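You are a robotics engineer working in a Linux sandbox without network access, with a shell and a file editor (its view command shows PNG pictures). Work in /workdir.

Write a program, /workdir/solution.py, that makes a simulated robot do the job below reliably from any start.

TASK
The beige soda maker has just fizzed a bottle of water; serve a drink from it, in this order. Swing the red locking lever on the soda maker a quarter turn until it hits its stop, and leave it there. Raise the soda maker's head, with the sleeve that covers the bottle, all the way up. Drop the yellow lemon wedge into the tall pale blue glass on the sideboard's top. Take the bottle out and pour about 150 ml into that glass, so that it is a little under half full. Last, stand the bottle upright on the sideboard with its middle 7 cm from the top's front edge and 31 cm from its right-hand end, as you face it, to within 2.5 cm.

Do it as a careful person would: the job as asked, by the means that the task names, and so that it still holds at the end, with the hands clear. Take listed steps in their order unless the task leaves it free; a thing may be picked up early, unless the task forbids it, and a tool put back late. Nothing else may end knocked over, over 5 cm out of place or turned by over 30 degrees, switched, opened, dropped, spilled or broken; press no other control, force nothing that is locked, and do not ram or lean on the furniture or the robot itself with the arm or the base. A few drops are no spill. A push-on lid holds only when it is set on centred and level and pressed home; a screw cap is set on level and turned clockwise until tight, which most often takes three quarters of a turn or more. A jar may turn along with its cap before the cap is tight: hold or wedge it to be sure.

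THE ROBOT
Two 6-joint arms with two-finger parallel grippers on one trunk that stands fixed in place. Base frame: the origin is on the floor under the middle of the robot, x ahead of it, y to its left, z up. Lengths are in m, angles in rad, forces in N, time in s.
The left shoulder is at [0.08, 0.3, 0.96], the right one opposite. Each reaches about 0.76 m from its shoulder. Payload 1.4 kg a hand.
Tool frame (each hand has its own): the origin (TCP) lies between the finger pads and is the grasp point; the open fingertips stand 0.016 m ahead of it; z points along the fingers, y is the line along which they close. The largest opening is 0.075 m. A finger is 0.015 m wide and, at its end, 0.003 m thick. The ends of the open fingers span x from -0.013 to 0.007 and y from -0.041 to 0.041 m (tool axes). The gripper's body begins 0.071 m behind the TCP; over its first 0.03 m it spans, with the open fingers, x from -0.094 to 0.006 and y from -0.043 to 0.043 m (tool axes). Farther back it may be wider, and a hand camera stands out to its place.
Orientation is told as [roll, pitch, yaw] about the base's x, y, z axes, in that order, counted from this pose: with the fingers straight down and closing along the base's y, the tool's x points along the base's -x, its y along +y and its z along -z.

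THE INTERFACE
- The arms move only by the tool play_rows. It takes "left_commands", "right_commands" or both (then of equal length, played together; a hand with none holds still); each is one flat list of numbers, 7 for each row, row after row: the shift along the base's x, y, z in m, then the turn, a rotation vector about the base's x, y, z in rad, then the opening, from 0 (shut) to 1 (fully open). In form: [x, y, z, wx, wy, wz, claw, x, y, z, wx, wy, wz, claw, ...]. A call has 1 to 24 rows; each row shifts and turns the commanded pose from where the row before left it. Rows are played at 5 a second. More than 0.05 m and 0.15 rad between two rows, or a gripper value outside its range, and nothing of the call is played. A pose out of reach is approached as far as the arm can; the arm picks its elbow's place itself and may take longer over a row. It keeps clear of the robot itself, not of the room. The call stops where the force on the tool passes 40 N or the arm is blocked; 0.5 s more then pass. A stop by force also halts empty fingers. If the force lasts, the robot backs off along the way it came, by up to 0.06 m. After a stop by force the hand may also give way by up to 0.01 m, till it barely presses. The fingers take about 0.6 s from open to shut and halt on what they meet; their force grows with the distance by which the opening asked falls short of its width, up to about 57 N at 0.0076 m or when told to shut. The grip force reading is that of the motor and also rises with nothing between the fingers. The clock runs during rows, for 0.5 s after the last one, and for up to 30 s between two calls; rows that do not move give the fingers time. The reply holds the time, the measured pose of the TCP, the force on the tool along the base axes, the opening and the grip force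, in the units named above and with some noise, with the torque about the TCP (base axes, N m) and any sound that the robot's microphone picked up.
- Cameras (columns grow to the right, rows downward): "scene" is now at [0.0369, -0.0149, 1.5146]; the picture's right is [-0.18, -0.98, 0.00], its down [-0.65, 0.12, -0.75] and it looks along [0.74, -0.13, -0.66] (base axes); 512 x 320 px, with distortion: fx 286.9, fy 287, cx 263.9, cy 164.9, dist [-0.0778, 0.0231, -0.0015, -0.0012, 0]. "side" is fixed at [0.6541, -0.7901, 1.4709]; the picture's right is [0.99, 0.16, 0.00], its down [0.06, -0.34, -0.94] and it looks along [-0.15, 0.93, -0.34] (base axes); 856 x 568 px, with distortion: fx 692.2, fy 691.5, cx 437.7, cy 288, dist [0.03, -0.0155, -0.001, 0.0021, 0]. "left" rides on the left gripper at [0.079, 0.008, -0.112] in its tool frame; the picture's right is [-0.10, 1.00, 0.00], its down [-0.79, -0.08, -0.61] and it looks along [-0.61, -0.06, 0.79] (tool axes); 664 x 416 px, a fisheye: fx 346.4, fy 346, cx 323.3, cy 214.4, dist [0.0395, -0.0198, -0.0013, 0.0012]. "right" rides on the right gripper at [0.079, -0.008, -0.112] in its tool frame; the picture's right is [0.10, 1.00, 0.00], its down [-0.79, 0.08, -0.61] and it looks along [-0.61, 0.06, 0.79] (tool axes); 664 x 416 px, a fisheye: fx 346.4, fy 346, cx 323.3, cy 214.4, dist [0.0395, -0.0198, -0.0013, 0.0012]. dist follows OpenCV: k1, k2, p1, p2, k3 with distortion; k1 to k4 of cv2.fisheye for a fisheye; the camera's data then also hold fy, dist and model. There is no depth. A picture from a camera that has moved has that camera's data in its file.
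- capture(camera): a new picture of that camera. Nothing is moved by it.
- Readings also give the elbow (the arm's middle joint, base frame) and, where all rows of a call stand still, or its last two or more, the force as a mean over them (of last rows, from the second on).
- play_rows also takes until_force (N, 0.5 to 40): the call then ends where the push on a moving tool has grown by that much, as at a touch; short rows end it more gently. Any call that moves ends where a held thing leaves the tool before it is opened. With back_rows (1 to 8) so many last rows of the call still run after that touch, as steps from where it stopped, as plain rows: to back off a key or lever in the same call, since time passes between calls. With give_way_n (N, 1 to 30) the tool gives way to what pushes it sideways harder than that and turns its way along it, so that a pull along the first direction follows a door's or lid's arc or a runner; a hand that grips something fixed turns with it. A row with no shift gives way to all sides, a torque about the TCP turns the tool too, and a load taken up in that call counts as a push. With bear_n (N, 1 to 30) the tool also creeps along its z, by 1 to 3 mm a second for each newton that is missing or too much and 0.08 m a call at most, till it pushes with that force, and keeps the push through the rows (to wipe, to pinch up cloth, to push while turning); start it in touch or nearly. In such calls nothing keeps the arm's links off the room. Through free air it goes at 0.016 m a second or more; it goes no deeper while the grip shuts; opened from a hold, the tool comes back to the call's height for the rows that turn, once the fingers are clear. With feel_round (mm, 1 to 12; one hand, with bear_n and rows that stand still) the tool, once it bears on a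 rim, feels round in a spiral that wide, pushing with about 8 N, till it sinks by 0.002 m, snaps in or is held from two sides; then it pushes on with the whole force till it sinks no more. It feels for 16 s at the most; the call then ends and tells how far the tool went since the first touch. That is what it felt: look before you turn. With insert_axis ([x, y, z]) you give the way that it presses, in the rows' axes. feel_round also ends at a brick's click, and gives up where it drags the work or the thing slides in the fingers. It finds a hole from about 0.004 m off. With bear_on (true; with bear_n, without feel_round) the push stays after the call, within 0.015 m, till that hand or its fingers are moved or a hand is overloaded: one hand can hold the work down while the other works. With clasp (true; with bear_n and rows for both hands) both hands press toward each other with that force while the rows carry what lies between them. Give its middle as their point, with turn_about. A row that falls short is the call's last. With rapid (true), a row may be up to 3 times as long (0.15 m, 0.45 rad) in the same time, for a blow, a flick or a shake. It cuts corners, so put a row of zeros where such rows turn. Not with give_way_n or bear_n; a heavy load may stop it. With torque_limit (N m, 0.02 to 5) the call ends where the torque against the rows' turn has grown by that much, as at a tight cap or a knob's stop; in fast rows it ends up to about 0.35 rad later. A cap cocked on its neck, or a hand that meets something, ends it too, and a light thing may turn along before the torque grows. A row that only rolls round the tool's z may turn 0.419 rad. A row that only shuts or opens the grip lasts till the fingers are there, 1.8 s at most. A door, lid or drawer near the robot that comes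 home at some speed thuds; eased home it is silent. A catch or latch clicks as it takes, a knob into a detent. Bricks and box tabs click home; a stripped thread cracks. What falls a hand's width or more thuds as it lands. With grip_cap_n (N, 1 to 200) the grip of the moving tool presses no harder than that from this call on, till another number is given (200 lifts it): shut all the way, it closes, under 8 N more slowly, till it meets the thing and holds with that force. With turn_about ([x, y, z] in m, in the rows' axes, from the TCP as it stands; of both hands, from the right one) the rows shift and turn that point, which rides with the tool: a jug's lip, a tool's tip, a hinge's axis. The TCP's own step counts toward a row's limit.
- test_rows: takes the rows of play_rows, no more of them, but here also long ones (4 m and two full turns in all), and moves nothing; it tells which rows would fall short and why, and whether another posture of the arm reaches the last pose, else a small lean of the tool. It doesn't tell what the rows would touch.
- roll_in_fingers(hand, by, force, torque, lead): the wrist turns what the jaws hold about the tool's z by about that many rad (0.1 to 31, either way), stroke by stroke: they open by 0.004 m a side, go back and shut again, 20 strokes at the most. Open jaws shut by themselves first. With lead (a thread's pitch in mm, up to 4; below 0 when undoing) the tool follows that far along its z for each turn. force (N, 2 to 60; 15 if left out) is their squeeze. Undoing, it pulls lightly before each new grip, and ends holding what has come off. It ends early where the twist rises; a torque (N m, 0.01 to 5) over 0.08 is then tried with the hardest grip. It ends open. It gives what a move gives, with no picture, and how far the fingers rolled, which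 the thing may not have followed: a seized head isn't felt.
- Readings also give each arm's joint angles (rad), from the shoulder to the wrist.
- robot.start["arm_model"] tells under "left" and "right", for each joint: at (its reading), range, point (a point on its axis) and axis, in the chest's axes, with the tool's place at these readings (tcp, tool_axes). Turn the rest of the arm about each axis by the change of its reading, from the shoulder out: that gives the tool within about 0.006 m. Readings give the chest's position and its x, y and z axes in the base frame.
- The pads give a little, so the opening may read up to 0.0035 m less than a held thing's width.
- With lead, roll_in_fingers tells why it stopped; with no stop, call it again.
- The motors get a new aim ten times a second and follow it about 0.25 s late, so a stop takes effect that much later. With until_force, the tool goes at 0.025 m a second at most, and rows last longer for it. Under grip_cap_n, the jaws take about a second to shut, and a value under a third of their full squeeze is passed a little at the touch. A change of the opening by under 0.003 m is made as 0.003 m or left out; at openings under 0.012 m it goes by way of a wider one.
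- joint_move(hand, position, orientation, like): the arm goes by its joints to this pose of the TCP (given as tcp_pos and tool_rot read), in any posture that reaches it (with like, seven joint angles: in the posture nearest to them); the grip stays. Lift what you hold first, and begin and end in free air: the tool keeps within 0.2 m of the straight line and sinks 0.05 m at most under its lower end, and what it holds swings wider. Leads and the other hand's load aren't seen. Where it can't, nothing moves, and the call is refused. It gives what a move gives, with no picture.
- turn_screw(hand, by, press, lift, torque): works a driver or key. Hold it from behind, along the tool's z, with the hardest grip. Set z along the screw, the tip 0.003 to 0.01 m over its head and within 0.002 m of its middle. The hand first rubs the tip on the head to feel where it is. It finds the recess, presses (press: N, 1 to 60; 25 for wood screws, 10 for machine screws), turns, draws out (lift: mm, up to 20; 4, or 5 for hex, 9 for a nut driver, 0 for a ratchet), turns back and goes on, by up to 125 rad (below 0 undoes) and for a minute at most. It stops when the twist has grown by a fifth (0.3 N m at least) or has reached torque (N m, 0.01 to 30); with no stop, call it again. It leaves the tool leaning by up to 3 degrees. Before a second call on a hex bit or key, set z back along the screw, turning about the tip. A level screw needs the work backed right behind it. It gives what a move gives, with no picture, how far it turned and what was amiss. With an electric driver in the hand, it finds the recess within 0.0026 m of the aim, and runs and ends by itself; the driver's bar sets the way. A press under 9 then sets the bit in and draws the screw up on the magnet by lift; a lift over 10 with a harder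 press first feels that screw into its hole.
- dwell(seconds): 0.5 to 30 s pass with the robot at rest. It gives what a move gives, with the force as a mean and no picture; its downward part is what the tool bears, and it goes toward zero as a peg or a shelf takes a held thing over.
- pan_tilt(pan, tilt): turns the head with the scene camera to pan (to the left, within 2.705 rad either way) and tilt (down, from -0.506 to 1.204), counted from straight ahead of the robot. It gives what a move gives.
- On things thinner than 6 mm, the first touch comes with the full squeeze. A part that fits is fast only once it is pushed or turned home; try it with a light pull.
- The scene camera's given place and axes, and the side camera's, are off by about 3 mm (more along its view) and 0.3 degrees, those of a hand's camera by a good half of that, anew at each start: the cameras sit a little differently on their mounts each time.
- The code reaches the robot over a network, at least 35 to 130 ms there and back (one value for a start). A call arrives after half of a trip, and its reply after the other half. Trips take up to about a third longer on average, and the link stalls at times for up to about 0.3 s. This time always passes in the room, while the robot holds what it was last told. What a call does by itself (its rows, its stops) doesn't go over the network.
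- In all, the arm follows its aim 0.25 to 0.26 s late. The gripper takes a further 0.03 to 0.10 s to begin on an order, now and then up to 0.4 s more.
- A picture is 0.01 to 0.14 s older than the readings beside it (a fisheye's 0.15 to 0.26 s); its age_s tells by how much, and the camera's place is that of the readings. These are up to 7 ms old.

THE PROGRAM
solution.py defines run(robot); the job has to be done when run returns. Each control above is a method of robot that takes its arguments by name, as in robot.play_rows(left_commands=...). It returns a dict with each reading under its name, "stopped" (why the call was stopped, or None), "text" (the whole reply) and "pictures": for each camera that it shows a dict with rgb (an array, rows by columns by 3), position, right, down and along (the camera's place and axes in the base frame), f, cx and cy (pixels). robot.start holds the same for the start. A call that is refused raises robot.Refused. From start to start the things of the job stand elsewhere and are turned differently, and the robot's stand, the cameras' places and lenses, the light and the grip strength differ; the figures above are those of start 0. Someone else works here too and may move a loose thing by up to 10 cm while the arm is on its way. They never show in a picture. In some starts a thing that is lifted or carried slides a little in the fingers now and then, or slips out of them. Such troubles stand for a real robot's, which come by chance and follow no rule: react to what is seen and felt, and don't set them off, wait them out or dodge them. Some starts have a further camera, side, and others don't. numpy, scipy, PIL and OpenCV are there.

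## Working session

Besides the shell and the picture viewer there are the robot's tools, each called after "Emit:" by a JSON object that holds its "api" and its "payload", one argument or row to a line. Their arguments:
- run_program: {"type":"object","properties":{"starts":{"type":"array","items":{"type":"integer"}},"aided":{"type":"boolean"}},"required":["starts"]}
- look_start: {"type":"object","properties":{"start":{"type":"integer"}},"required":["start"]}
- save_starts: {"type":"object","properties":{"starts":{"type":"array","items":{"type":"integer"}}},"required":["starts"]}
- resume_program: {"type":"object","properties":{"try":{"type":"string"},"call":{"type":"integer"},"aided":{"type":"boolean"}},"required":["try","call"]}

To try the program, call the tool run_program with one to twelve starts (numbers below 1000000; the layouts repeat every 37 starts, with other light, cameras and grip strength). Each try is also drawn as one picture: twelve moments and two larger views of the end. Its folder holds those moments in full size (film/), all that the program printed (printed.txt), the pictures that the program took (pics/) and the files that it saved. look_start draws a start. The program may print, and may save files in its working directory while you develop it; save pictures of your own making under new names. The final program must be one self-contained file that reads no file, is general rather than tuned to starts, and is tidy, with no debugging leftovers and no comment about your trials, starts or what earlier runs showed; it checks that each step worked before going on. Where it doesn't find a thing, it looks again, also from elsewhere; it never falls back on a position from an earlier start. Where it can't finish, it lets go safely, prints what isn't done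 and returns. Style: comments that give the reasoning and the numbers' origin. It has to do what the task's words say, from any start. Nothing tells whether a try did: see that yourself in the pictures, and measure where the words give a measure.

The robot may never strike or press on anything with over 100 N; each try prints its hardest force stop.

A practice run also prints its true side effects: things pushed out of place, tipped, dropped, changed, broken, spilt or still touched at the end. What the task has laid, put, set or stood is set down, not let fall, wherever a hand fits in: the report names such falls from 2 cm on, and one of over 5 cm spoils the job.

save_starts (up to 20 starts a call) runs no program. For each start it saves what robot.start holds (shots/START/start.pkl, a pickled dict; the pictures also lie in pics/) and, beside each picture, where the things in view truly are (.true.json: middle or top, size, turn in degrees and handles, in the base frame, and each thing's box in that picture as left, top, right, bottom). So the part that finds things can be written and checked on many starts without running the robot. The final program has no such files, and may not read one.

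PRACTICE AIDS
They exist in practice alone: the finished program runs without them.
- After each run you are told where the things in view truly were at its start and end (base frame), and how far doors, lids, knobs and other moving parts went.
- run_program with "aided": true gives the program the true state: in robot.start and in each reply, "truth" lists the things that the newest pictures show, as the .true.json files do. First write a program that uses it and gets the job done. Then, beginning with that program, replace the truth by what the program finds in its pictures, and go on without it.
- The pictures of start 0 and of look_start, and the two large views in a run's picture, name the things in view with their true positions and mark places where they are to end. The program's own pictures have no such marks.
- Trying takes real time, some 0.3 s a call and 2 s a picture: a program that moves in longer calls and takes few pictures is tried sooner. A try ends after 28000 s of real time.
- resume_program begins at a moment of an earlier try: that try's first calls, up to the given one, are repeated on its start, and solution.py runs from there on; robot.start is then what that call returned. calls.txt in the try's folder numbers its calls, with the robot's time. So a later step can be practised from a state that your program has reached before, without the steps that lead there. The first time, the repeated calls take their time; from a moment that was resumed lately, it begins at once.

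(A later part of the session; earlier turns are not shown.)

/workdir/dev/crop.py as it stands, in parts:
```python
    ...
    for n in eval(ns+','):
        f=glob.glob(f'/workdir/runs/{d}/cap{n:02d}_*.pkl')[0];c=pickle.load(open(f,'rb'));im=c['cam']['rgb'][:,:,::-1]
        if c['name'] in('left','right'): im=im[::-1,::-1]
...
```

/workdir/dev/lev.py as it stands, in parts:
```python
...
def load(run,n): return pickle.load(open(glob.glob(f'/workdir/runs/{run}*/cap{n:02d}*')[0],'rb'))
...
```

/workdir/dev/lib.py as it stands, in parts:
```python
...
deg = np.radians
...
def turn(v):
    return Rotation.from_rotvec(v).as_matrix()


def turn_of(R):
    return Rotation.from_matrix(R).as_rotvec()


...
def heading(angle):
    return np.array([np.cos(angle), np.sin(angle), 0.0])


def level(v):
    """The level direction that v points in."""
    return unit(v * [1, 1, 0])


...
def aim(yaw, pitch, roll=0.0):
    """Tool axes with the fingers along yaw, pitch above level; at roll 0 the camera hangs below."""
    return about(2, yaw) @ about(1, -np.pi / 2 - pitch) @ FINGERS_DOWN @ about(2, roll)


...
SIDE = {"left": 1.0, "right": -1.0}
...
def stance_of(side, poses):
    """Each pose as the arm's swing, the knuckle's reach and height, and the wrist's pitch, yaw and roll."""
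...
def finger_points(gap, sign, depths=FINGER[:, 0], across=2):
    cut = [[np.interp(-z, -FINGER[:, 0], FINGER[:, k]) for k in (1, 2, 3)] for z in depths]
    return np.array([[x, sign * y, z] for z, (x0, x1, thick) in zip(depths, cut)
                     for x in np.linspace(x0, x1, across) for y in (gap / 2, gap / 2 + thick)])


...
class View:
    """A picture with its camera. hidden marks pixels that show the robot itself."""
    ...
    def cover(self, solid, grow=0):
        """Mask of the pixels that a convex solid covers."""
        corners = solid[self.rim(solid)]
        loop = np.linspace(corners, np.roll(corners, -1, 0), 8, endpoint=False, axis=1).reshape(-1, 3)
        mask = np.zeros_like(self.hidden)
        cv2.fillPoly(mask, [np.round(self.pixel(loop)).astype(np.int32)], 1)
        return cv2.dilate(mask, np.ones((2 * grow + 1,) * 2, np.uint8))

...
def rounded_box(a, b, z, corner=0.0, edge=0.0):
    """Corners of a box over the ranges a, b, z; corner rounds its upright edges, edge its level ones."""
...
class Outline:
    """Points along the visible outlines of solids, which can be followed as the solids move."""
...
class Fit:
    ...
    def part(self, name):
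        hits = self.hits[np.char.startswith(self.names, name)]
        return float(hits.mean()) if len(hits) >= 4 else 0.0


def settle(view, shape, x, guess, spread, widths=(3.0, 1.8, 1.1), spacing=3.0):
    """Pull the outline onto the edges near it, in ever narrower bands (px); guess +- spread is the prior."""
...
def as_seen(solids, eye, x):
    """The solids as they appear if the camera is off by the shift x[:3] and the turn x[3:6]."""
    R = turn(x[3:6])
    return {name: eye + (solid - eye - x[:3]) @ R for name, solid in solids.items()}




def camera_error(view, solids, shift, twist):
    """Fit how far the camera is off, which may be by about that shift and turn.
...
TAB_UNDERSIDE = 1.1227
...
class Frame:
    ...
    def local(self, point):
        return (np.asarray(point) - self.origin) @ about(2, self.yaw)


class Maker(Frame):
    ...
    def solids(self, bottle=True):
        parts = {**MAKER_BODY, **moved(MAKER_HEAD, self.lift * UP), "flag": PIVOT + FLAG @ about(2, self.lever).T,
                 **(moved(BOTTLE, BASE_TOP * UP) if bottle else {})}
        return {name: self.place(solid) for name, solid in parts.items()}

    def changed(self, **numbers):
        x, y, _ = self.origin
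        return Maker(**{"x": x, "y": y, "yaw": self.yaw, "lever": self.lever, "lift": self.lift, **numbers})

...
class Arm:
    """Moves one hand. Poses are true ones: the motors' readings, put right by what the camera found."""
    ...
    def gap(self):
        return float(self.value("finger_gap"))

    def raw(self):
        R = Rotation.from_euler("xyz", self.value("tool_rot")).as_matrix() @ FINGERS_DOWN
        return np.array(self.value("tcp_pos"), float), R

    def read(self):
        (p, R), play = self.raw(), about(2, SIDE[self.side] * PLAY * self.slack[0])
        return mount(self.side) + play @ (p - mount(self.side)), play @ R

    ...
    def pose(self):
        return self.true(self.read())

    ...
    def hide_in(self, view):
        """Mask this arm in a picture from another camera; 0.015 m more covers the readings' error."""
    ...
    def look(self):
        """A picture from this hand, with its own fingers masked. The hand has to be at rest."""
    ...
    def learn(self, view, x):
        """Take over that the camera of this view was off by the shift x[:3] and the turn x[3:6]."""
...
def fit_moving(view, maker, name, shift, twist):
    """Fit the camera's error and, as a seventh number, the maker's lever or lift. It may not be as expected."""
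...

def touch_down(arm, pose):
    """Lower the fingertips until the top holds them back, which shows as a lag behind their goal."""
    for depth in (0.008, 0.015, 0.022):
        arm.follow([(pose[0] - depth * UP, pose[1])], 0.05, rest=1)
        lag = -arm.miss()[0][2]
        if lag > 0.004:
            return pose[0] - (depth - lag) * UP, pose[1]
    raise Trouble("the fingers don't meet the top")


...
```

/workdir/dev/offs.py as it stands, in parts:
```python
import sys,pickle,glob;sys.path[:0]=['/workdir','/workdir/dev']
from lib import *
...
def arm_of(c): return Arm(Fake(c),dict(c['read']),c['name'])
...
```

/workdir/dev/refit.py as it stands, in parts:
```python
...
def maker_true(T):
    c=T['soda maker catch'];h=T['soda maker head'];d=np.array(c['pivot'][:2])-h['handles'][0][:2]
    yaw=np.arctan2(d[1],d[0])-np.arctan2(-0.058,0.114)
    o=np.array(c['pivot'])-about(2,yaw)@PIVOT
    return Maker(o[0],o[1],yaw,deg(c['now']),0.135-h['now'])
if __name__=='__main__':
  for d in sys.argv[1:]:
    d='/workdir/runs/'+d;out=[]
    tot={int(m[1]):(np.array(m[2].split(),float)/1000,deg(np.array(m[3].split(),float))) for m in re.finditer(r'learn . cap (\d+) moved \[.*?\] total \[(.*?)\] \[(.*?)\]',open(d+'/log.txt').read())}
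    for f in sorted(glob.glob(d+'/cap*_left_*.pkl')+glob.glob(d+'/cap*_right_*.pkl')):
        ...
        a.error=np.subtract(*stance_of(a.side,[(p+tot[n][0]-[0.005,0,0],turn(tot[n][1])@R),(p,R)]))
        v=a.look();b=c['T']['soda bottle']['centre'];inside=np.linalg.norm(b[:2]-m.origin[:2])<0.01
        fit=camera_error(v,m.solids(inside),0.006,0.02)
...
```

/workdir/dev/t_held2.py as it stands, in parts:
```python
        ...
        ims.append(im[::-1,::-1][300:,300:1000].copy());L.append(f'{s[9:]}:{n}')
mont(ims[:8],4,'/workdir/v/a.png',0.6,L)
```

```bash
cd /workdir; cat dev/offs.py | head -30; cat > dev/ov.py <<'E'
# ov.py run_start cap [scale]: refit the hand picture against the true maker, overlay the model and fingers
import sys;sys.path[:0]=['/workdir','/workdir/dev']
from refit import *
np.set_printoptions(precision=4,suppress=True,linewidth=200)
def refit(d,n,off=(0.008,0.025)):
    d='/workdir/runs/'+d;log=open(d+'/log.txt').read()
    tot={int(m[1]):(np.array(m[2].split(),float)/1000,deg(np.array(m[3].split(),float))) for m in re.finditer(r'learn . cap (\d+) moved \[.*?\] total \[(.*?)\] \[(.*?)\]',log)}
    c=pickle.load(open(glob.glob(d+f'/cap{n:02d}_*.pkl')[0],'rb'));k=max(k for k in tot if k<=n)
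    a=arm_of(c);m=maker_true(c['T']);p,R=a.read()
    a.error=np.subtract(*stance_of(a.side,[(p+tot[k][0]-[0.005,0.003,0],turn(tot[k][1])@R),(p,R)]))
    v=a.look();b=c['T']['soda bottle']['centre'];inside=np.linalg.norm(b[:2]-m.origin[:2])<0.01
    fit=camera_error(v,m.solids(inside),*off);a.learn(v,fit.x)
    return c,a,m,v,fit,inside
def draw(v,solids,im,s,col):
    L=Outline(v,solids,1.5)
    for q in L.pixels: cv2.circle(im,tuple(np.round((q+0.5)*s-0.5).astype(int)),1,col,-1)
if __name__=='__main__':
    c,a,m,v,fit,inside=refit(sys.argv[1],int(sys.argv[2]));s=2
    p,R=a.pose();print('score',fit.score,'err',fit.error,'total',p-a.read()[0],np.degrees(turn_of(R@a.read()[1].T)))
    print('tcp local',m.local(p),'tips',[m.local(p+R@[0,sg*a.gap()/2,0.016]) for sg in(1,-1)],'tab under',TAB_UNDERSIDE+m.lift)
    im=cv2.resize(v.rgb[:,:,::-1],None,fx=s,fy=s,interpolation=cv2.INTER_CUBIC)
    draw(v,m.solids(inside),im,s,(0,255,0));v.hidden[:]=0
    draw(v,{f'f{sg}':p+finger_points(a.gap(),sg)@R.T for sg in(1,-1)},im,s,(0,0,255))
    cv2.imwrite('/workdir/v/a.png',im[::-1,::-1])
E
python3 dev/ov.py 042_start26 47; python3 dev/ov.py 042_start26 42
```

```text
import sys,pickle,glob;sys.path[:0]=['/workdir','/workdir/dev']
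from lib import *
np.set_printoptions(precision=1,suppress=True,linewidth=200)
def maker_of(T):
    c=T['soda maker catch'];h=T['soda maker head'];d=np.array(c['pivot'][:2])-h['handles'][0][:2]
    yaw=np.arctan2(d[1],d[0])-np.arctan2(-0.058,0.114)
    if abs(wrap(4*yaw+np.pi)%np.pi)<0.04 or abs(wrap(4*yaw+np.pi)%np.pi)>np.pi-0.04: yaw=deg(45*round(np.degrees(yaw)/45))
    o=np.array(c['pivot'])-about(2,yaw)@PIVOT
    m=Maker(o[0],o[1],yaw);m.lever=deg(c['now']);m.lift=0.135-h['now'];return m
class Fake:
    def __init__(s,c): s.c=c
    def capture(s,camera): return {'pictures':{camera:s.c['cam']}}
def arm_of(c): return Arm(Fake(c),dict(c['read']),c['name'])
if __name__=='__main__':
  out=[]
  for f in sorted(glob.glob('/workdir/runs/*/cap*_left_*.pkl')+glob.glob('/workdir/runs/*/cap*_right_*.pkl')):
    c=pickle.load(open(f,'rb'))
    if 'soda maker head' not in c['T'] or 'soda maker catch' not in c['T']: continue
    try: a=arm_of(c);m=maker_of(c['T'])
    except Exception as e: continue
    v=a.look();D=m.solids()
    fit=seek(v,lambda x:as_seen(D,v.eye,x),np.zeros(6),np.r_[[0.015]*3,[0.05]*3],70)
    if fit.score<0.56 or len(fit.hits)<200: continue
    a.learn(v,fit.x);q,qt=joints_for(a.side,[a.read(),a.pose()])[0]
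    out.append((f.split('/')[-2].split('start')[1],a.side,q,a.read(),a.pose(),np.array(a.value('force')),f))
    print(f.split('/')[-2][:3],out[-1][0],a.side[0],f.split('_')[-1][:-4].ljust(7),round(fit.score,2),'q',np.degrees(q).round(0),'d',np.degrees(qt-q),'sh',a.shift*1000,flush=True)
  pickle.dump(out,open('/tmp/offs.pkl','wb'))
score 0.6711151009591841 err [0.0004 0.0006 0.0003 0.0011 0.0014 0.0019] total [-0.0173  0.0078  0.016 ] [-2.1049 -3.9828 -2.0215]
tcp local [-0.1059 -0.0023  1.1621] tips [array([-0.0835, -0.0018,  1.1283]), array([-0.0968, -0.0024,  1.2018])] tab under 1.1412
score 0.7175160179786739 err [0.0004 0.0006 0.0003 0.0009 0.0015 0.002 ] total [-0.0167  0.0031  0.0152] [-2.6573 -3.4679 -2.4809]
tcp local [-0.0992  0.0105  1.1723] tips [array([-0.0838,  0.0079,  1.1348]), array([-0.0832,  0.0076,  1.2095])] tab under 1.1415
```

View /workdir/v/a.png

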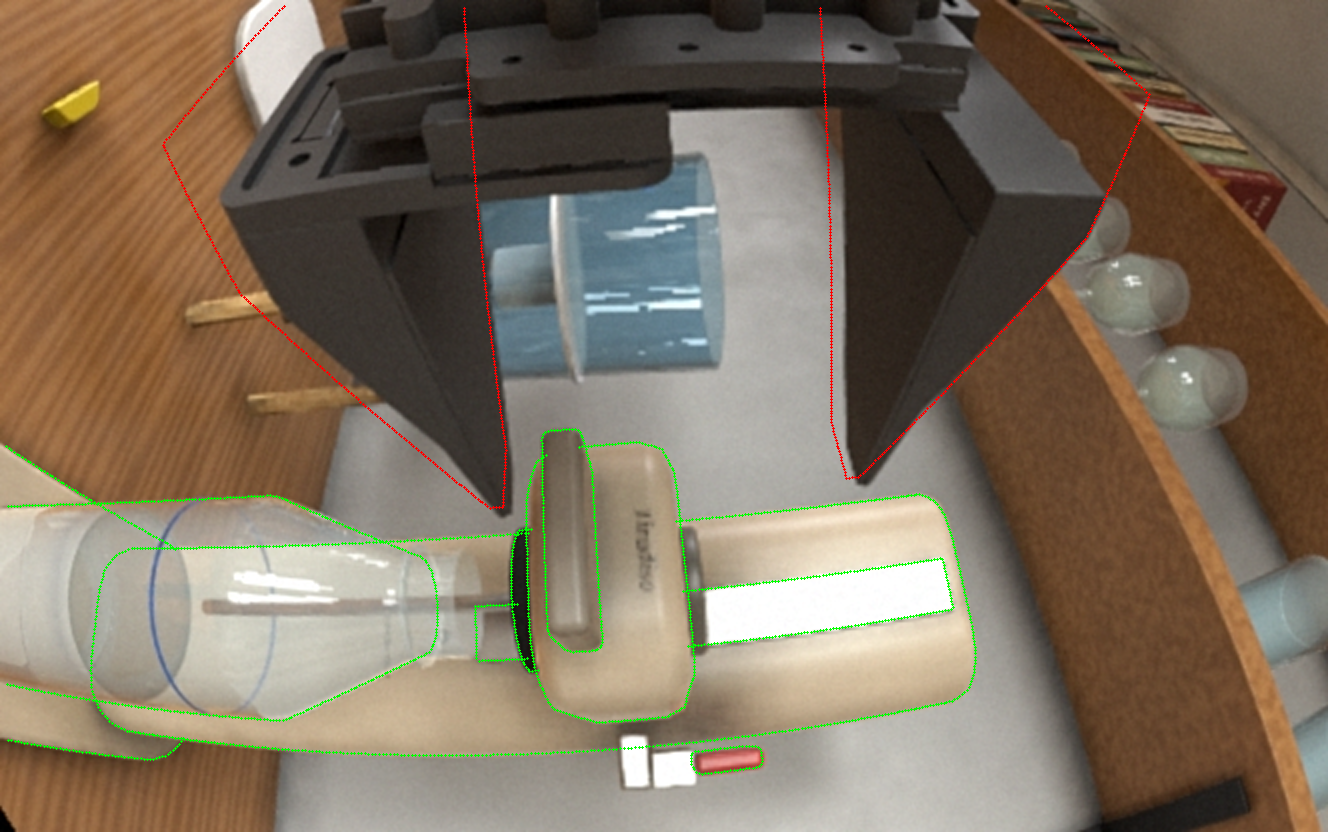

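```bash
cd /workdir; cat > dev/t_pick.py <<'E'
import sys;sys.path[:0]=['/workdir','/workdir/dev']
from lib import *
import glob
for f in sorted(glob.glob('/workdir/runs/0[34]*/log.txt')):
    L=open(f).read().split('\n')
    for i,l in enumerate(L):
        m=re.search(r'plan_pick (\w) c([\d.]+) room (\S+) spare (\S+) p \[(.*?)\] az (\S+) pitch (\S+) wyaw (\S+) roll (\S+) gap (\S+) width=(\S+)',l)
        if not m: continue
        p=np.array(m[5].split(),float)/1000;side={'l':'left','r':'right'}[m[1]]
        best=min(deg(np.arange(-90,91,15)),key=lambda r:abs(np.degrees(stance_of(side,[(p,aim(deg(float(m[6])),deg(float(m[7])),r))])[0][5])-float(m[9])))
        R=aim(deg(float(m[6])),deg(float(m[7])),best)
        res=next((x for x in L[i:i+40] if 'set_gap 0.000' in x or 'TROUBLE' in x),'');td=next((x for x in L[i:i+40] if 'touch_down' in x),'')
        ly=re.search(r'\), (\S+)\) true',L[i-1]);ask=np.degrees(np.arcsin(abs(level(R[:,1])@heading(deg(float(ly[1])))))) if ly else -1
        print(f.split('/')[-2].ljust(12),m[1],'pitch',m[7],'roll %4.0f slope %3.0f askew %3.0f'%(np.degrees(best),np.degrees(np.arcsin(abs(R[2,1]))),ask),'w',m[11],'|',re.sub(r' +',' ',td[td.find('at'):]),'|',re.sub(r' +',' ',res[res.find(']')+1:])[:50])
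E
python3 dev/t_pick.py
```

```text
036_start0   l pitch -55 roll    0 slope   0 askew   5 w 0.014 | at [ 0 0 -3] miss [-2 2 -5] |  TROUBLE serve_lemon the lemon wedge isn't where i
036_start0   l pitch -42 roll    0 slope   0 askew   6 w 0.014 | at [ 0 0 -3] miss [-2 2 -5] |  set_gap 0.000 -> 0.0136 F 7.4 miss [-2 1 -4]
036_start1   l pitch -55 roll  -15 slope   9 askew   9 w 0.014 | at [0 0 0] miss [ 1 0 -8] |  set_gap 0.000 -> 0.0139 F 6.5 miss [-1 0 -8]
036_start10  l pitch -30 roll    0 slope   0 askew  14 w 0.014 | at [ 0 0 -1] miss [-1 0 -7] |  set_gap 0.000 -> 0.0135 F 6.7 miss [-1 -1 -4]
036_start14  r pitch -42 roll    0 slope   0 askew   0 w 0.014 | at [0 0 1] miss [-1 1 -9] |  set_gap 0.000 -> 0.0134 F 7.0 miss [-2 1 -5]
036_start2   l pitch -55 roll    0 slope   0 askew   3 w 0.014 | at [ 0 0 -4] miss [ 0 -1 -11] |  set_gap 0.000 -> 0.0135 F 7.3 miss [ 0 -1 -5]
036_start23  r pitch -30 roll    0 slope   0 askew  15 w 0.014 | at [ 0 0 -6] miss [-1 -1 -9] |  set_gap 0.000 -> 0.0134 F 9.1 miss [ 0 0 -4]
039_start0   r pitch -30 roll    0 slope   0 askew  18 w 0.014 | at [0 0 2] miss [ -2 -2 -10] |  set_gap 0.000 -> 0.0136 F 7.0 miss [ 0 -2 -3]
039_start1   l pitch -55 roll  -15 slope   9 askew   1 w 0.014 | at [0 0 3] miss [ -1 1 -11] |  set_gap 0.000 -> 0.0133 F 6.7 miss [ -3 0 -10]
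039_start14  r pitch -42 roll    0 slope   0 askew   6 w 0.014 | at [0 0 0] miss [-1 -2 -8] |  set_gap 0.000 -> 0.0134 F 7.3 miss [-1 -2 -5]
039_start23  r pitch -30 roll    0 slope   0 askew  11 w 0.014 | at [ 0 0 -1] miss [-1 -2 -7] |  set_gap 0.000 -> 0.0133 F 7.2 miss [-2 -2 -5]
039_start5   l pitch -55 roll   15 slope   9 askew   6 w 0.014 | at [ 0 0 -3] miss [ 0 0 -5] |  set_gap 0.000 -> 0.0136 F 7.0 miss [ 0 -1 -2]
042_start10  l pitch -30 roll    0 slope   0 askew  14 w 0.014 | at [ 0 0 -1] miss [-3 1 -7] |  set_gap 0.000 -> 0.0132 F 6.8 miss [-2 0 -4]
042_start14  r pitch -42 roll    0 slope   0 askew   0 w 0.014 | at [0 0 0] miss [-1 -1 -8] |  set_gap 0.000 -> 0.0132 F 6.6 miss [-3 -1 -8]
042_start20  r pitch -55 roll   15 slope   9 askew   2 w 0.014 | at [ 0 0 -3] miss [-2 0 -5] |  set_gap 0.000 -> 0.0132 F 9.0 miss [-2 0 -2]
042_start26  l pitch -55 roll  -30 slope  17 askew   3 w 0.014 | at [0 0 3] miss [ 3 -2 -11] |  set_gap 0.000 -> 0.0000 F 46.4 miss [ -3 1 -11]
042_start26  l pitch -55 roll   45 slope  24 askew  11 w 0.014 | at [0 0 9] miss [ 2 2 -17] |  set_gap 0.000 -> 0.0000 F 0.0 miss [ -3 -1 -11]
042_start26  l pitch -42 roll    0 slope   0 askew  90 w 0.044 | at [ 0 0 -3] miss [-2 -1 -5] |  set_gap 0.000 -> 0.0006 F 0.0 miss [-1 0 -6]
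042_start26  l pitch -42 roll   15 slope  11 askew  13 w 0.014 | at [0 0 6] miss [ -1 1 -14] |  set_gap 0.000 -> 0.0147 F 4.9 miss [ -4 -1 -10]
042_start26  r pitch -55 roll    0 slope   0 askew   3 w 0.014 | at [ 0 0 -5] miss [ -4 -4 -10] |  TROUBLE serve_lemon the lemon wedge isn't where i
042_start26  r pitch -42 roll    0 slope   0 askew  11 w 0.014 | at [ 0 0 -5] miss [ -4 -4 -10] |  set_gap 0.000 -> 0.0135 F 7.1 miss [-4 -3 -4]
042_start3   l pitch -55 roll    0 slope   0 askew   1 w 0.014 | at [0 0 1] miss [ 0 0 -9] |  set_gap 0.000 -> 0.0132 F 7.6 miss [-1 2 -4]
042_start33  l pitch -42 roll   30 slope  22 askew   4 w 0.014 | at [0 0 6] miss [ -1 3 -14] |  set_gap 0.000 -> 0.0150 F 4.9 miss [-1 1 -8]
042_start7   l pitch -55 roll    0 slope   0 askew   1 w 0.014 | at [0 0 0] miss [-2 0 -8] |  TROUBLE serve_lemon the lemon wedge isn't where i
042_start7   l pitch -42 roll    0 slope   0 askew   4 w 0.014 | at [0 0 0] miss [-2 0 -8] |  set_gap 0.000 -> 0.0137 F 6.6 miss [-2 0 -3]
```

```bash
cd /workdir; cat > dev/t_mount.py <<'E'
import sys;sys.path[:0]=['/workdir','/workdir/dev']
from offs import *
import geo
np.set_printoptions(precision=2,suppress=True,linewidth=200)
def fingers_fit(cam,read,side,depths=(0.016,-0.012,-0.045),model=None):
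    v=View(cam);a=Arm(None,dict(read),side);p,R=a.raw()
    def shape(x): return {f'f{s}':p+(finger_points(a.gap(),s,depths)-x)@R.T for s in(1,-1)}
    return settle(v,shape,np.zeros(3),np.zeros(3),np.full(3,0.003),(5,3,1.8,1.1)),v,shape
if __name__=='__main__':
    if sys.argv[1]=='starts':
        for side in SIDE:
            X=[]
            for i in list(range(40))+list(range(100,140)):
                s,T=geo.load(i);fit,v,_=fingers_fit(s['pictures'][side],s,side);X.append(np.r_[fit.x*1000,fit.score,fit.error*1000])
            X=np.array(X);print(side,'mean',X.mean(0),'std',X.std(0),'min score',np.sort(X[:,3])[:5])
    else:
        for side in SIDE:
            X=[]
            for f in sorted(glob.glob(f'/workdir/runs/{sys.argv[1]}/cap*_{side}_*.pkl')):
                c=pickle.load(open(f,'rb'))
                if c['read'][side+'_finger_gap']>0.07:
                    fit,v,_=fingers_fit(c['cam'],c['read'],side);X.append(np.r_[fit.x*1000,fit.score])
            X=np.array(X)
            if len(X): print(side,len(X),'mean',X.mean(0),'std',X.std(0))
E
python3 dev/t_mount.py starts; for r in 042_start26 042_start7 042_start3 042_start14; do python3 dev/t_mount.py $r; done
```

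```text
left mean [-0.36  0.02  2.52  0.43  0.16  0.09  0.17] std [1.73 1.22 2.31 0.07 0.01 0.01 0.01] min score [0.28 0.3  0.31 0.32 0.33]
right mean [2.13 0.22 1.92 0.4  0.16 0.09 0.17] std [1.87 1.14 1.74 0.06 0.01 0.01 0.02] min score [0.3  0.32 0.32 0.32 0.32]
left 21 mean [1.19 1.02 1.61 0.41] std [1.26 0.82 1.56 0.06]
right 9 mean [ 3.93 -0.58  2.82  0.4 ] std [0.7  0.71 1.74 0.05]
left 5 mean [2.77 0.95 2.22 0.41] std [0.5  0.92 2.12 0.04]
right 4 mean [-1.56  0.41  4.22  0.38] std [0.13 0.94 1.31 0.01]
left 14 mean [1.44 0.36 2.64 0.43] std [1.35 1.08 1.05 0.05]
right 12 mean [ 1.61 -1.68  1.6   0.42] std [1.52 0.65 1.96 0.03]
```

```bash
cd /workdir; cat > /tmp/z.py <<'E'
import sys;sys.path[:0]=['/workdir','/workdir/dev']
from offs import *
c=pickle.load(open('/workdir/runs/042_start26/cap10_left_measure.pkl','rb'))
im=c['cam']['rgb'][::-1,::-1,::-1].astype(float)
im=(255*(im/255)**0.55).astype(np.uint8)
a=cv2.resize(im[60:280,100:280],None,fx=3.6,fy=3.6,interpolation=cv2.INTER_CUBIC);b=cv2.resize(im[40:260,390:570],None,fx=3.6,fy=3.6,interpolation=cv2.INTER_CUBIC)
cv2.imwrite('/workdir/v/a.png',np.hstack([a,b]))
E
python3 /tmp/z.py
```

```text
(no output)
```

View /workdir/v/a.png

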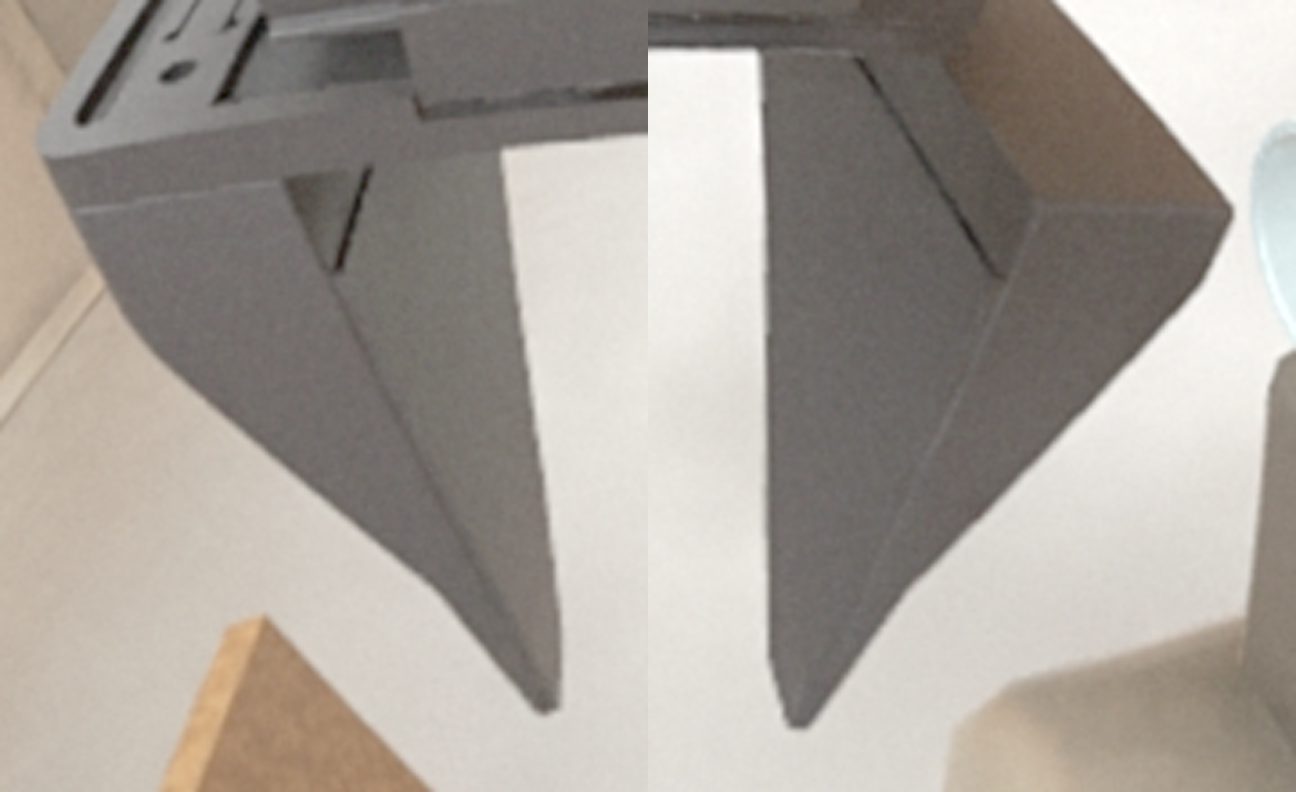

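```bash
cd /workdir; cat > dev/t_mount2.py <<'E'
import sys;sys.path[:0]=['/workdir','/workdir/dev']
from offs import *
import geo
np.set_printoptions(precision=2,suppress=True,linewidth=200)
# tip x0,x1,thick,z ; kink z,x0,x1,thick ; root x0,x1,thick ; gap offset
P0=np.array([-0.007,0.006,0.003,0.016,-0.007,-0.024,0.008,0.005,-0.052,0.010,0.02,0.0])
def solids(P,gap):
    S=[(P[3],P[0],P[1],P[2]),(P[4],P[5],P[6],P[7]),(-0.045,P[8],P[9],P[10])];g=gap/2+P[11]
    return {f'{k}{s}':np.array([[x,s*y,z] for z,x0,x1,t in S[k:k+2] for x in(x0,x1) for y in(g,g+t)]) for k in(0,1) for s in(1,-1)}
def prep(cam,read,side):
    v=View(cam);a=Arm(None,dict(read),side);p,R=a.raw()
    v.eye,v.axes=(v.eye-p)@R,v.axes@R
    v.hidden|=v.cover(rounded_box((-0.094, 0.012), (-0.07, 0.07), (-0.09, -0.041)),0)*0
    return v,a.gap()
def fit(v,gap,P,free,x0=None):
    spread=np.r_[[0.002]*3,[deg(0.2)]*3,free]
    g=np.r_[np.zeros(6),P]
    def shape(x):
        S=solids(x[6:],gap);S['body']=rounded_box((-0.1,0.012),(-0.08,0.08),(-0.075,-0.043))
        del S['body']
        return as_seen(S,v.eye,x)
    return settle(v,shape,g if x0 is None else x0,g,spread,(5,3,1.8,1.1) if x0 is None else (1.8,1.1))
if __name__=='__main__':
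    D=[]
    for i in list(range(40)):
        s,T=geo.load(i)
        for side in SIDE: D.append((side,*prep(s['pictures'][side],s,side)))
    P=P0.copy();free=np.r_[[0.002]*11,0.0005]
    for it in range(8):
        F=[fit(v,g,P,free) for _,v,g in D];X=np.array([f.x for f in F]);sc=np.array([f.score for f in F]);ok=sc>np.median(sc)-0.08
        P=P+1.3*(X[ok,6:].mean(0)-P)
        print(it,'score',sc.mean().round(3),'cam',X[ok,:3].mean(0)*1e3,X[ok,:3].std(0)*1e3,'P',P*1e3,flush=True)
    pickle.dump(P,open('/tmp/P.pkl','wb'))
    side,v,g=D[0];f=fit(v,g,P,free*1e-3);im=cv2.resize(v.rgb[:,:,::-1],None,fx=2,fy=2,interpolation=cv2.INTER_CUBIC)
    L=Outline(v,as_seen(solids(P,g),v.eye,f.x),3)
    for q in L.pixels: cv2.circle(im,tuple(np.round((q+0.5)*2-0.5).astype(int)),1,(0,255,0),-1)
    cv2.imwrite('/workdir/v/a.png',im[::-1,::-1])
E
time python3 dev/t_mount2.py
```

```text
0 score 0.602 cam [-0.03  0.28  1.58] [1.16 1.06 1.54] P [ -6.74   6.     2.95  17.21  -6.84 -23.41   6.54   5.75 -49.56   8.21  18.74   0.38]
1 score 0.621 cam [0.3  0.27 0.97] [1.28 1.13 1.49] P [ -6.46   5.8    2.86  17.05  -6.37 -23.55   5.68   6.51 -49.32   8.49  18.67   0.46]
2 score 0.622 cam [0.3  0.27 0.93] [1.27 1.12 1.51] P [ -6.39   5.81   2.88  17.16  -5.94 -23.39   5.04   7.01 -49.35   8.54  18.55   0.48]
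3 score 0.62 cam [0.28 0.26 0.9 ] [1.29 1.13 1.44] P [ -6.36   5.76   2.82  17.2   -5.43 -23.14   4.48   7.37 -49.45   8.61  18.4    0.51]
4 score 0.619 cam [0.3  0.28 0.8 ] [1.29 1.13 1.45] P [ -6.39   5.64   2.84  17.2   -4.86 -22.86   4.     7.62 -49.55   8.67  18.26   0.52]
5 score 0.619 cam [0.26 0.27 0.74] [1.28 1.12 1.42] P [ -6.42   5.57   2.83  17.24  -4.37 -22.65   3.57   7.83 -49.62   8.72  18.1    0.53]
6 score 0.618 cam [0.19 0.28 0.64] [1.28 1.12 1.36] P [ -6.47   5.43   2.88  17.15  -3.91 -22.36   3.16   7.99 -49.64   8.8   17.85   0.56]
7 score 0.615 cam [0.14 0.27 0.56] [1.29 1.12 1.32] P [ -6.53   5.34   2.9   17.12  -3.47 -22.12   2.79   8.14 -49.76   9.02  17.47   0.57]
real	0m45.676s
user	0m44.957s
sys	0m0.754s
```

View /workdir/v/a.png

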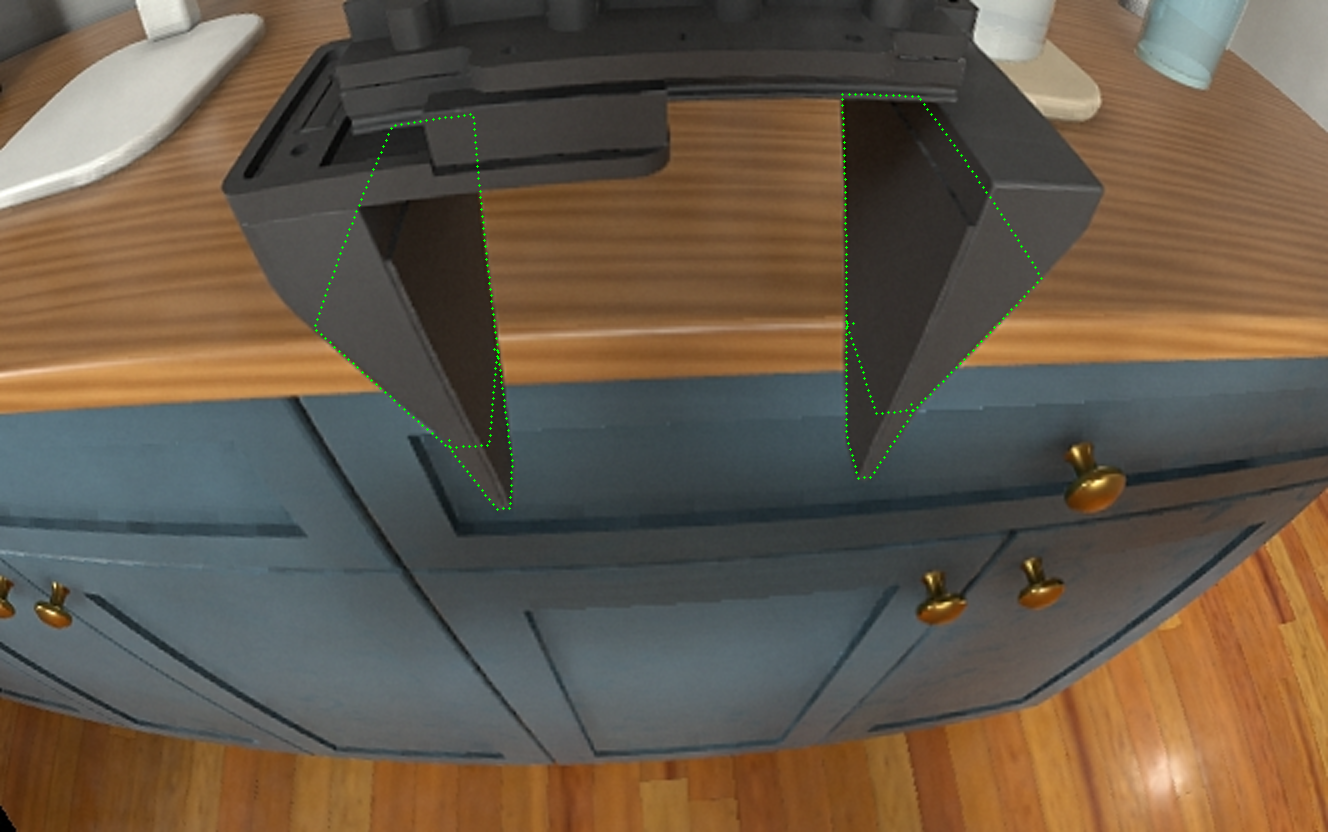

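```bash
cd /workdir; cat > dev/t_mount3.py <<'E'
import sys;sys.path[:0]=['/workdir','/workdir/dev']
from offs import *
import geo
np.set_printoptions(precision=2,suppress=True,linewidth=200)
# inner root x ; tip x0 ; tip x1 ; thick ; kink y,z ; root y ; gap offset ; tip z
P0=np.array([-0.0395,-0.0065,0.0057,0.003,0.0063,-0.006,0.0185,0.0004,0.0165])
def solids(P,gap):
    pts=np.array([[P[0],0,-0.03],[P[1],0,P[8]],[P[2],0,P[8]],[P[2],P[3],P[8]],[0.007,P[4],P[5]],[0.009,P[6],-0.045]])+[0,gap/2+P[7],0]
    return {f'clear {k}{s}':np.linspace(pts[k],pts[k+1],3)*[1,s,1] for k in range(5) for s in(1,-1)}
def prep(cam,read,side):
    v=View(cam);a=Arm(None,dict(read),side);p,R=a.raw()
    v.eye,v.axes=(v.eye-p)@R,v.axes@R
    return v,a.gap()
def fit(v,gap,P,free):
    spread=np.r_[[0.0015]*3,[deg(0.17)]*3,free]
    g=np.r_[np.zeros(6),P]
    return settle(v,lambda x:as_seen(solids(x[6:],gap),v.eye,x),g,g,spread,(5,3,1.8,1.1))
def at_tip(v,x):
    tip=np.array([0,0,0.01]);return tip-as_seen({0:tip},v.eye,x)[0]
if __name__=='__main__':
  if sys.argv[1]=='shape':
    D=[]
    for i in list(range(40))+list(range(100,140)):
        s,T=geo.load(i)
        for side in SIDE: D.append((side,*prep(s['pictures'][side],s,side)))
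    P=P0.copy();free=np.r_[[0.002]*7,0.0005,0.002]
    for it in range(6):
        F=[fit(v,g,P,free) for _,v,g in D];X=np.array([f.x for f in F]);sc=np.array([f.score for f in F]);ok=sc>np.median(sc)-0.1
        P=P+1.5*(X[ok,6:].mean(0)-P)
        print(it,'score',sc.mean().round(3),np.sort(sc)[:4],'cam',X[ok,:3].mean(0)*1e3,X[ok,:3].std(0)*1e3,'P',P*1e3,flush=True)
    pickle.dump(P,open('/tmp/P.pkl','wb'))
    F=[fit(v,g,P,free*1e-3) for _,v,g in D];X=np.array([np.r_[at_tip(d[1],f.x)*1e3,f.score] for d,f in zip(D,F)])
    print('left',X[::2].mean(0),X[::2].std(0),'right',X[1::2].mean(0),X[1::2].std(0),np.sort(X[:,3])[:6])
  else:
    P=pickle.load(open('/tmp/P.pkl','rb'))
    for r in sys.argv[1:]:
        for side in SIDE:
            X=[]
            for f in sorted(glob.glob(f'/workdir/runs/{r}/cap*_{side}_*.pkl')):
                c=pickle.load(open(f,'rb'))
                if c['read'][side+'_finger_gap']>0.07:
                    v,g=prep(c['cam'],c['read'],side);F=fit(v,g,P,np.full(9,1e-6));X.append(np.r_[at_tip(v,F.x)*1000,F.score])
            X=np.array(X)
            s,T=geo.load(int(r.split('start')[1]));v,g=prep(s['pictures'][side],s,side);F=fit(v,g,P,np.full(9,1e-6))
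            if len(X): print(r,side,len(X),'mean',X.mean(0),'std',X.std(0),'start',at_tip(v,F.x)*1000,round(F.score,2))
E
time python3 dev/t_mount3.py shape;  python3 dev/t_mount3.py 042_start26 042_start7 042_start3 042_start14 042_start33 042_start20
```

```text
0 score 0.853 [0.42 0.47 0.54 0.56] cam [0.69 0.24 1.  ] [1.08 1.2  0.58] P [-38.85  -6.69   6.43   2.93   6.15  -9.28  18.65   0.62  17.51]
1 score 0.869 [0.45 0.53 0.56 0.59] cam [0.73 0.25 0.67] [1.09 1.21 0.59] P [-39.33  -6.93   5.9    2.69   6.85 -10.8   18.37   0.66  17.08]
2 score 0.875 [0.53 0.57 0.57 0.59] cam [0.59 0.23 0.46] [1.1  1.21 0.6 ] P [-39.35  -7.19   5.79   2.73   6.61 -11.82  18.04   0.67  17.04]
3 score 0.879 [0.53 0.59 0.6  0.6 ] cam [0.42 0.24 0.31] [1.11 1.21 0.59] P [-39.45  -7.37   5.53   2.7    6.69 -12.36  17.79   0.67  16.85]
4 score 0.879 [0.54 0.59 0.59 0.61] cam [0.31 0.23 0.22] [1.1  1.21 0.59] P [-39.46  -7.47   5.45   2.73   6.63 -12.75  17.66   0.66  16.77]
5 score 0.876 [0.4  0.41 0.54 0.59] cam [0.25 0.23 0.16] [1.08 1.21 0.59] P [-39.48  -7.54   5.39   2.68   6.62 -12.97  17.53   0.65  16.68]
left [-0.08  0.24  0.71  0.87] [1.99 1.44 1.82 0.12] right [ 0.54  0.35 -0.57  0.87] [1.76 1.07 1.92 0.05] [0.34 0.37 0.43 0.52 0.59 0.63]
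042_start26 left 21 mean [-0.76  1.38 -1.04  0.85] std [1.06 0.64 0.39 0.19] start [-0.25  1.49  0.29] 0.92
042_start26 right 9 mean [ 1.4  -0.26  1.06  0.92] std [0.21 0.23 0.16 0.02] start [ 1.09 -0.04  0.58] 0.91
042_start7 left 5 mean [0.4  1.8  0.38 0.93] std [0.26 0.93 0.16 0.01] start [-2.2   2.19 -0.1 ] 0.91
042_start7 right 4 mean [-4.06  0.2   2.44  0.91] std [0.08 0.17 0.05 0.01] start [-4.98 -0.25  1.68] 0.85
042_start3 left 14 mean [-0.69  0.19  2.57  0.73] std [0.74 0.92 1.19 0.15] start [-2.46  0.88  1.77] 0.91
042_start14 right 12 mean [-0.58 -1.9  -0.3   0.85] std [0.67 0.63 0.55 0.14] start [-0.53 -2.18 -0.13] 0.9
042_start33 left 5 mean [ 4.73  1.38 -3.86  0.77] std [1.14 0.65 2.97 0.18] start [0.6  0.18 3.58] 0.59
042_start33 right 4 mean [ 2.27 -0.14 -0.11  0.92] std [0.03 0.14 0.15 0.01] start [ 1.82 -0.16 -0.99] 0.86
042_start20 left 2 mean [ 3.24 -2.89 -1.53  0.93] std [0.04 0.26 0.29 0.  ] start [ 3.38 -1.35 -1.36] 0.84
042_start20 right 9 mean [-2.87  0.92  3.24  0.93] std [0.32 0.27 0.23 0.01] start [-2.64  1.63  3.04] 0.92
real	1m22.375s
user	1m21.013s
sys	0m1.373s
```

```bash
cd /workdir; python3 - <<'E'
import glob,re,numpy as np
out=[]
for f in sorted(glob.glob('/workdir/runs/0[34]*/log.txt')):
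    if int(f.split('/')[-2][:3])<36: continue
    step=''
    for l in open(f):
        m=re.search(r'BEGIN (\w+)',l)
        if m: step=m[1]
        m=re.search(r'trim miss \[(.*?)\] \[(.*?)\] lead \[(.*?)\]',l)
        if m:
            miss,lead=(np.array(m[k].split(),float) for k in (1,3))
            out.append((np.linalg.norm(lead),np.linalg.norm(miss),step,f.split('/')[-2],l.split(']')[0]))
import collections
for s in ('swing_lever','squeeze_head','lift_head','serve_lemon','pour_drink','put_bottle_in_place'):
    o=sorted([x for x in out if x[2]==s],reverse=True)
    print(s,len(o),'median lead %.1f miss %.1f'%(np.median([x[0] for x in o]),np.median([x[1] for x in o])),[(round(x[0]),round(x[1]),x[3][1:],x[4][1:].split()[0]) for x in o[:7]])
E
```

```text
swing_lever 76 median lead 1.9 miss 1.4 [(40, 39, '42_start26', '33'), (17, 6, '42_start26', '28'), (14, 5, '42_start26', '79'), (9, 5, '36_start11', '14'), (7, 5, '42_start3', '25'), (6, 2, '42_start26', '95'), (6, 1, '42_start26', '66')]
squeeze_head 26 median lead 2.0 miss 1.4 [(6, 1, '42_start20', '26'), (4, 1, '42_start20', '29'), (3, 2, '42_start7', '18'), (3, 1, '39_start14', '20'), (3, 1, '42_start10', '18'), (3, 2, '42_start3', '32'), (3, 2, '42_start3', '34')]
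lift_head 26 median lead 2.9 miss 1.4 [(31, 10, '42_start26', '139'), (4, 1, '42_start20', '39'), (4, 0, '42_start33', '41'), (4, 0, '42_start20', '41'), (4, 2, '42_start26', '134'), (4, 1, '39_start5', '35'), (4, 1, '39_start5', '33')]
serve_lemon 44 median lead 2.2 miss 1.6 [(8, 2, '36_start0', '75'), (8, 1, '36_start0', '64'), (6, 2, '39_start1', '65'), (5, 1, '42_start20', '66'), (5, 3, '42_start26', '270'), (4, 0, '42_start26', '204'), (4, 2, '39_start5', '59')]
pour_drink 57 median lead 2.2 miss 1.7 [(21, 9, '36_start23', '86'), (14, 1, '42_start20', '98'), (13, 2, '36_start14', '101'), (11, 4, '36_start10', '84'), (9, 1, '36_start1', '93'), (9, 3, '39_start1', '95'), (7, 3, '39_start5', '89')]
put_bottle_in_place 19 median lead 4.1 miss 2.2 [(14, 5, '42_start20', '143'), (11, 1, '42_start10', '147'), (11, 4, '42_start33', '139'), (9, 1, '39_start1', '133'), (8, 1, '42_start7', '145'), (7, 4, '42_start20', '163'), (7, 3, '39_start5', '126')]
```

```bash
cd /workdir; cat > dev/t_headlever.py <<'E'
import sys;sys.path[:0]=['/workdir','/workdir/dev']
from refit import *
import time
seen=set()
for f in sorted(glob.glob('/workdir/runs/0[234]*/cap*_scene_*.pkl')):
    c=pickle.load(open(f,'rb'))
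    if 'soda maker catch' not in c['T'] or 'soda maker head' not in c['T']: continue
    m=maker_true(c['T']);k=(f.split('/')[-2].split('start')[1],round(np.degrees(m.lever)/3),m.lift>0.05)
    if k in seen or m.lift>0.05: continue
    seen.add(k)
    v=View(c['cam'])
    try:
        for s in SIDE: Arm(None,dict(c['read']),s).hide_in(v)
    except Exception: continue
    t=time.time();fit=fit_moving(v,m.changed(lever=deg(45)),'lever',0.005,deg(0.4))
    if fit.error is not None: print(f.split('/')[-2],'true %.0f read %.0f +- %.0f score %.2f flag %.2f t %.1f'%(np.degrees(m.lever),np.degrees(fit.x[6]),np.degrees(fit.error[6]),fit.score,fit.part('flag'),time.time()-t),flush=True)
E
python3 dev/t_headlever.py
```

```text
035_start0 true 0 read 3 +- 8 score 0.81 flag 0.93 t 1.7
035_start1 true 0 read -2 +- 6 score 0.84 flag 0.93 t 1.2
035_start10 true 0 read 2 +- 8 score 0.82 flag 0.90 t 1.2
035_start14 true 0 read 0 +- 8 score 0.83 flag 0.95 t 1.1
035_start2 true 0 read 0 +- 8 score 0.80 flag 0.95 t 1.2
035_start23 true 0 read 6 +- 8 score 0.79 flag 0.94 t 1.1
036_start11 true 0 read 6 +- 8 score 0.78 flag 0.93 t 1.6
036_start20 true 0 read 3 +- 9 score 0.82 flag 0.98 t 1.0
039_start13 true 0 read 6 +- 8 score 0.84 flag 0.91 t 1.2
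039_start13 true 90 read 90 +- 6 score 0.82 flag 0.85 t 1.1
039_start13 true 83 read 82 +- 6 score 0.80 flag 0.93 t 1.3
039_start5 true 0 read 2 +- 8 score 0.79 flag 0.92 t 1.2
042_start13 true 55 read 55 +- 7 score 0.81 flag 0.95 t 1.1
042_start26 true 0 read 3 +- 8 score 0.83 flag 0.93 t 1.1
042_start26 true 90 read 89 +- 5 score 0.81 flag 0.94 t 1.1
042_start3 true 0 read 8 +- 8 score 0.78 flag 0.92 t 1.1
042_start33 true 0 read -1 +- 7 score 0.84 flag 0.92 t 1.1
042_start7 true 0 read -1 +- 6 score 0.86 flag 0.90 t 1.2
```

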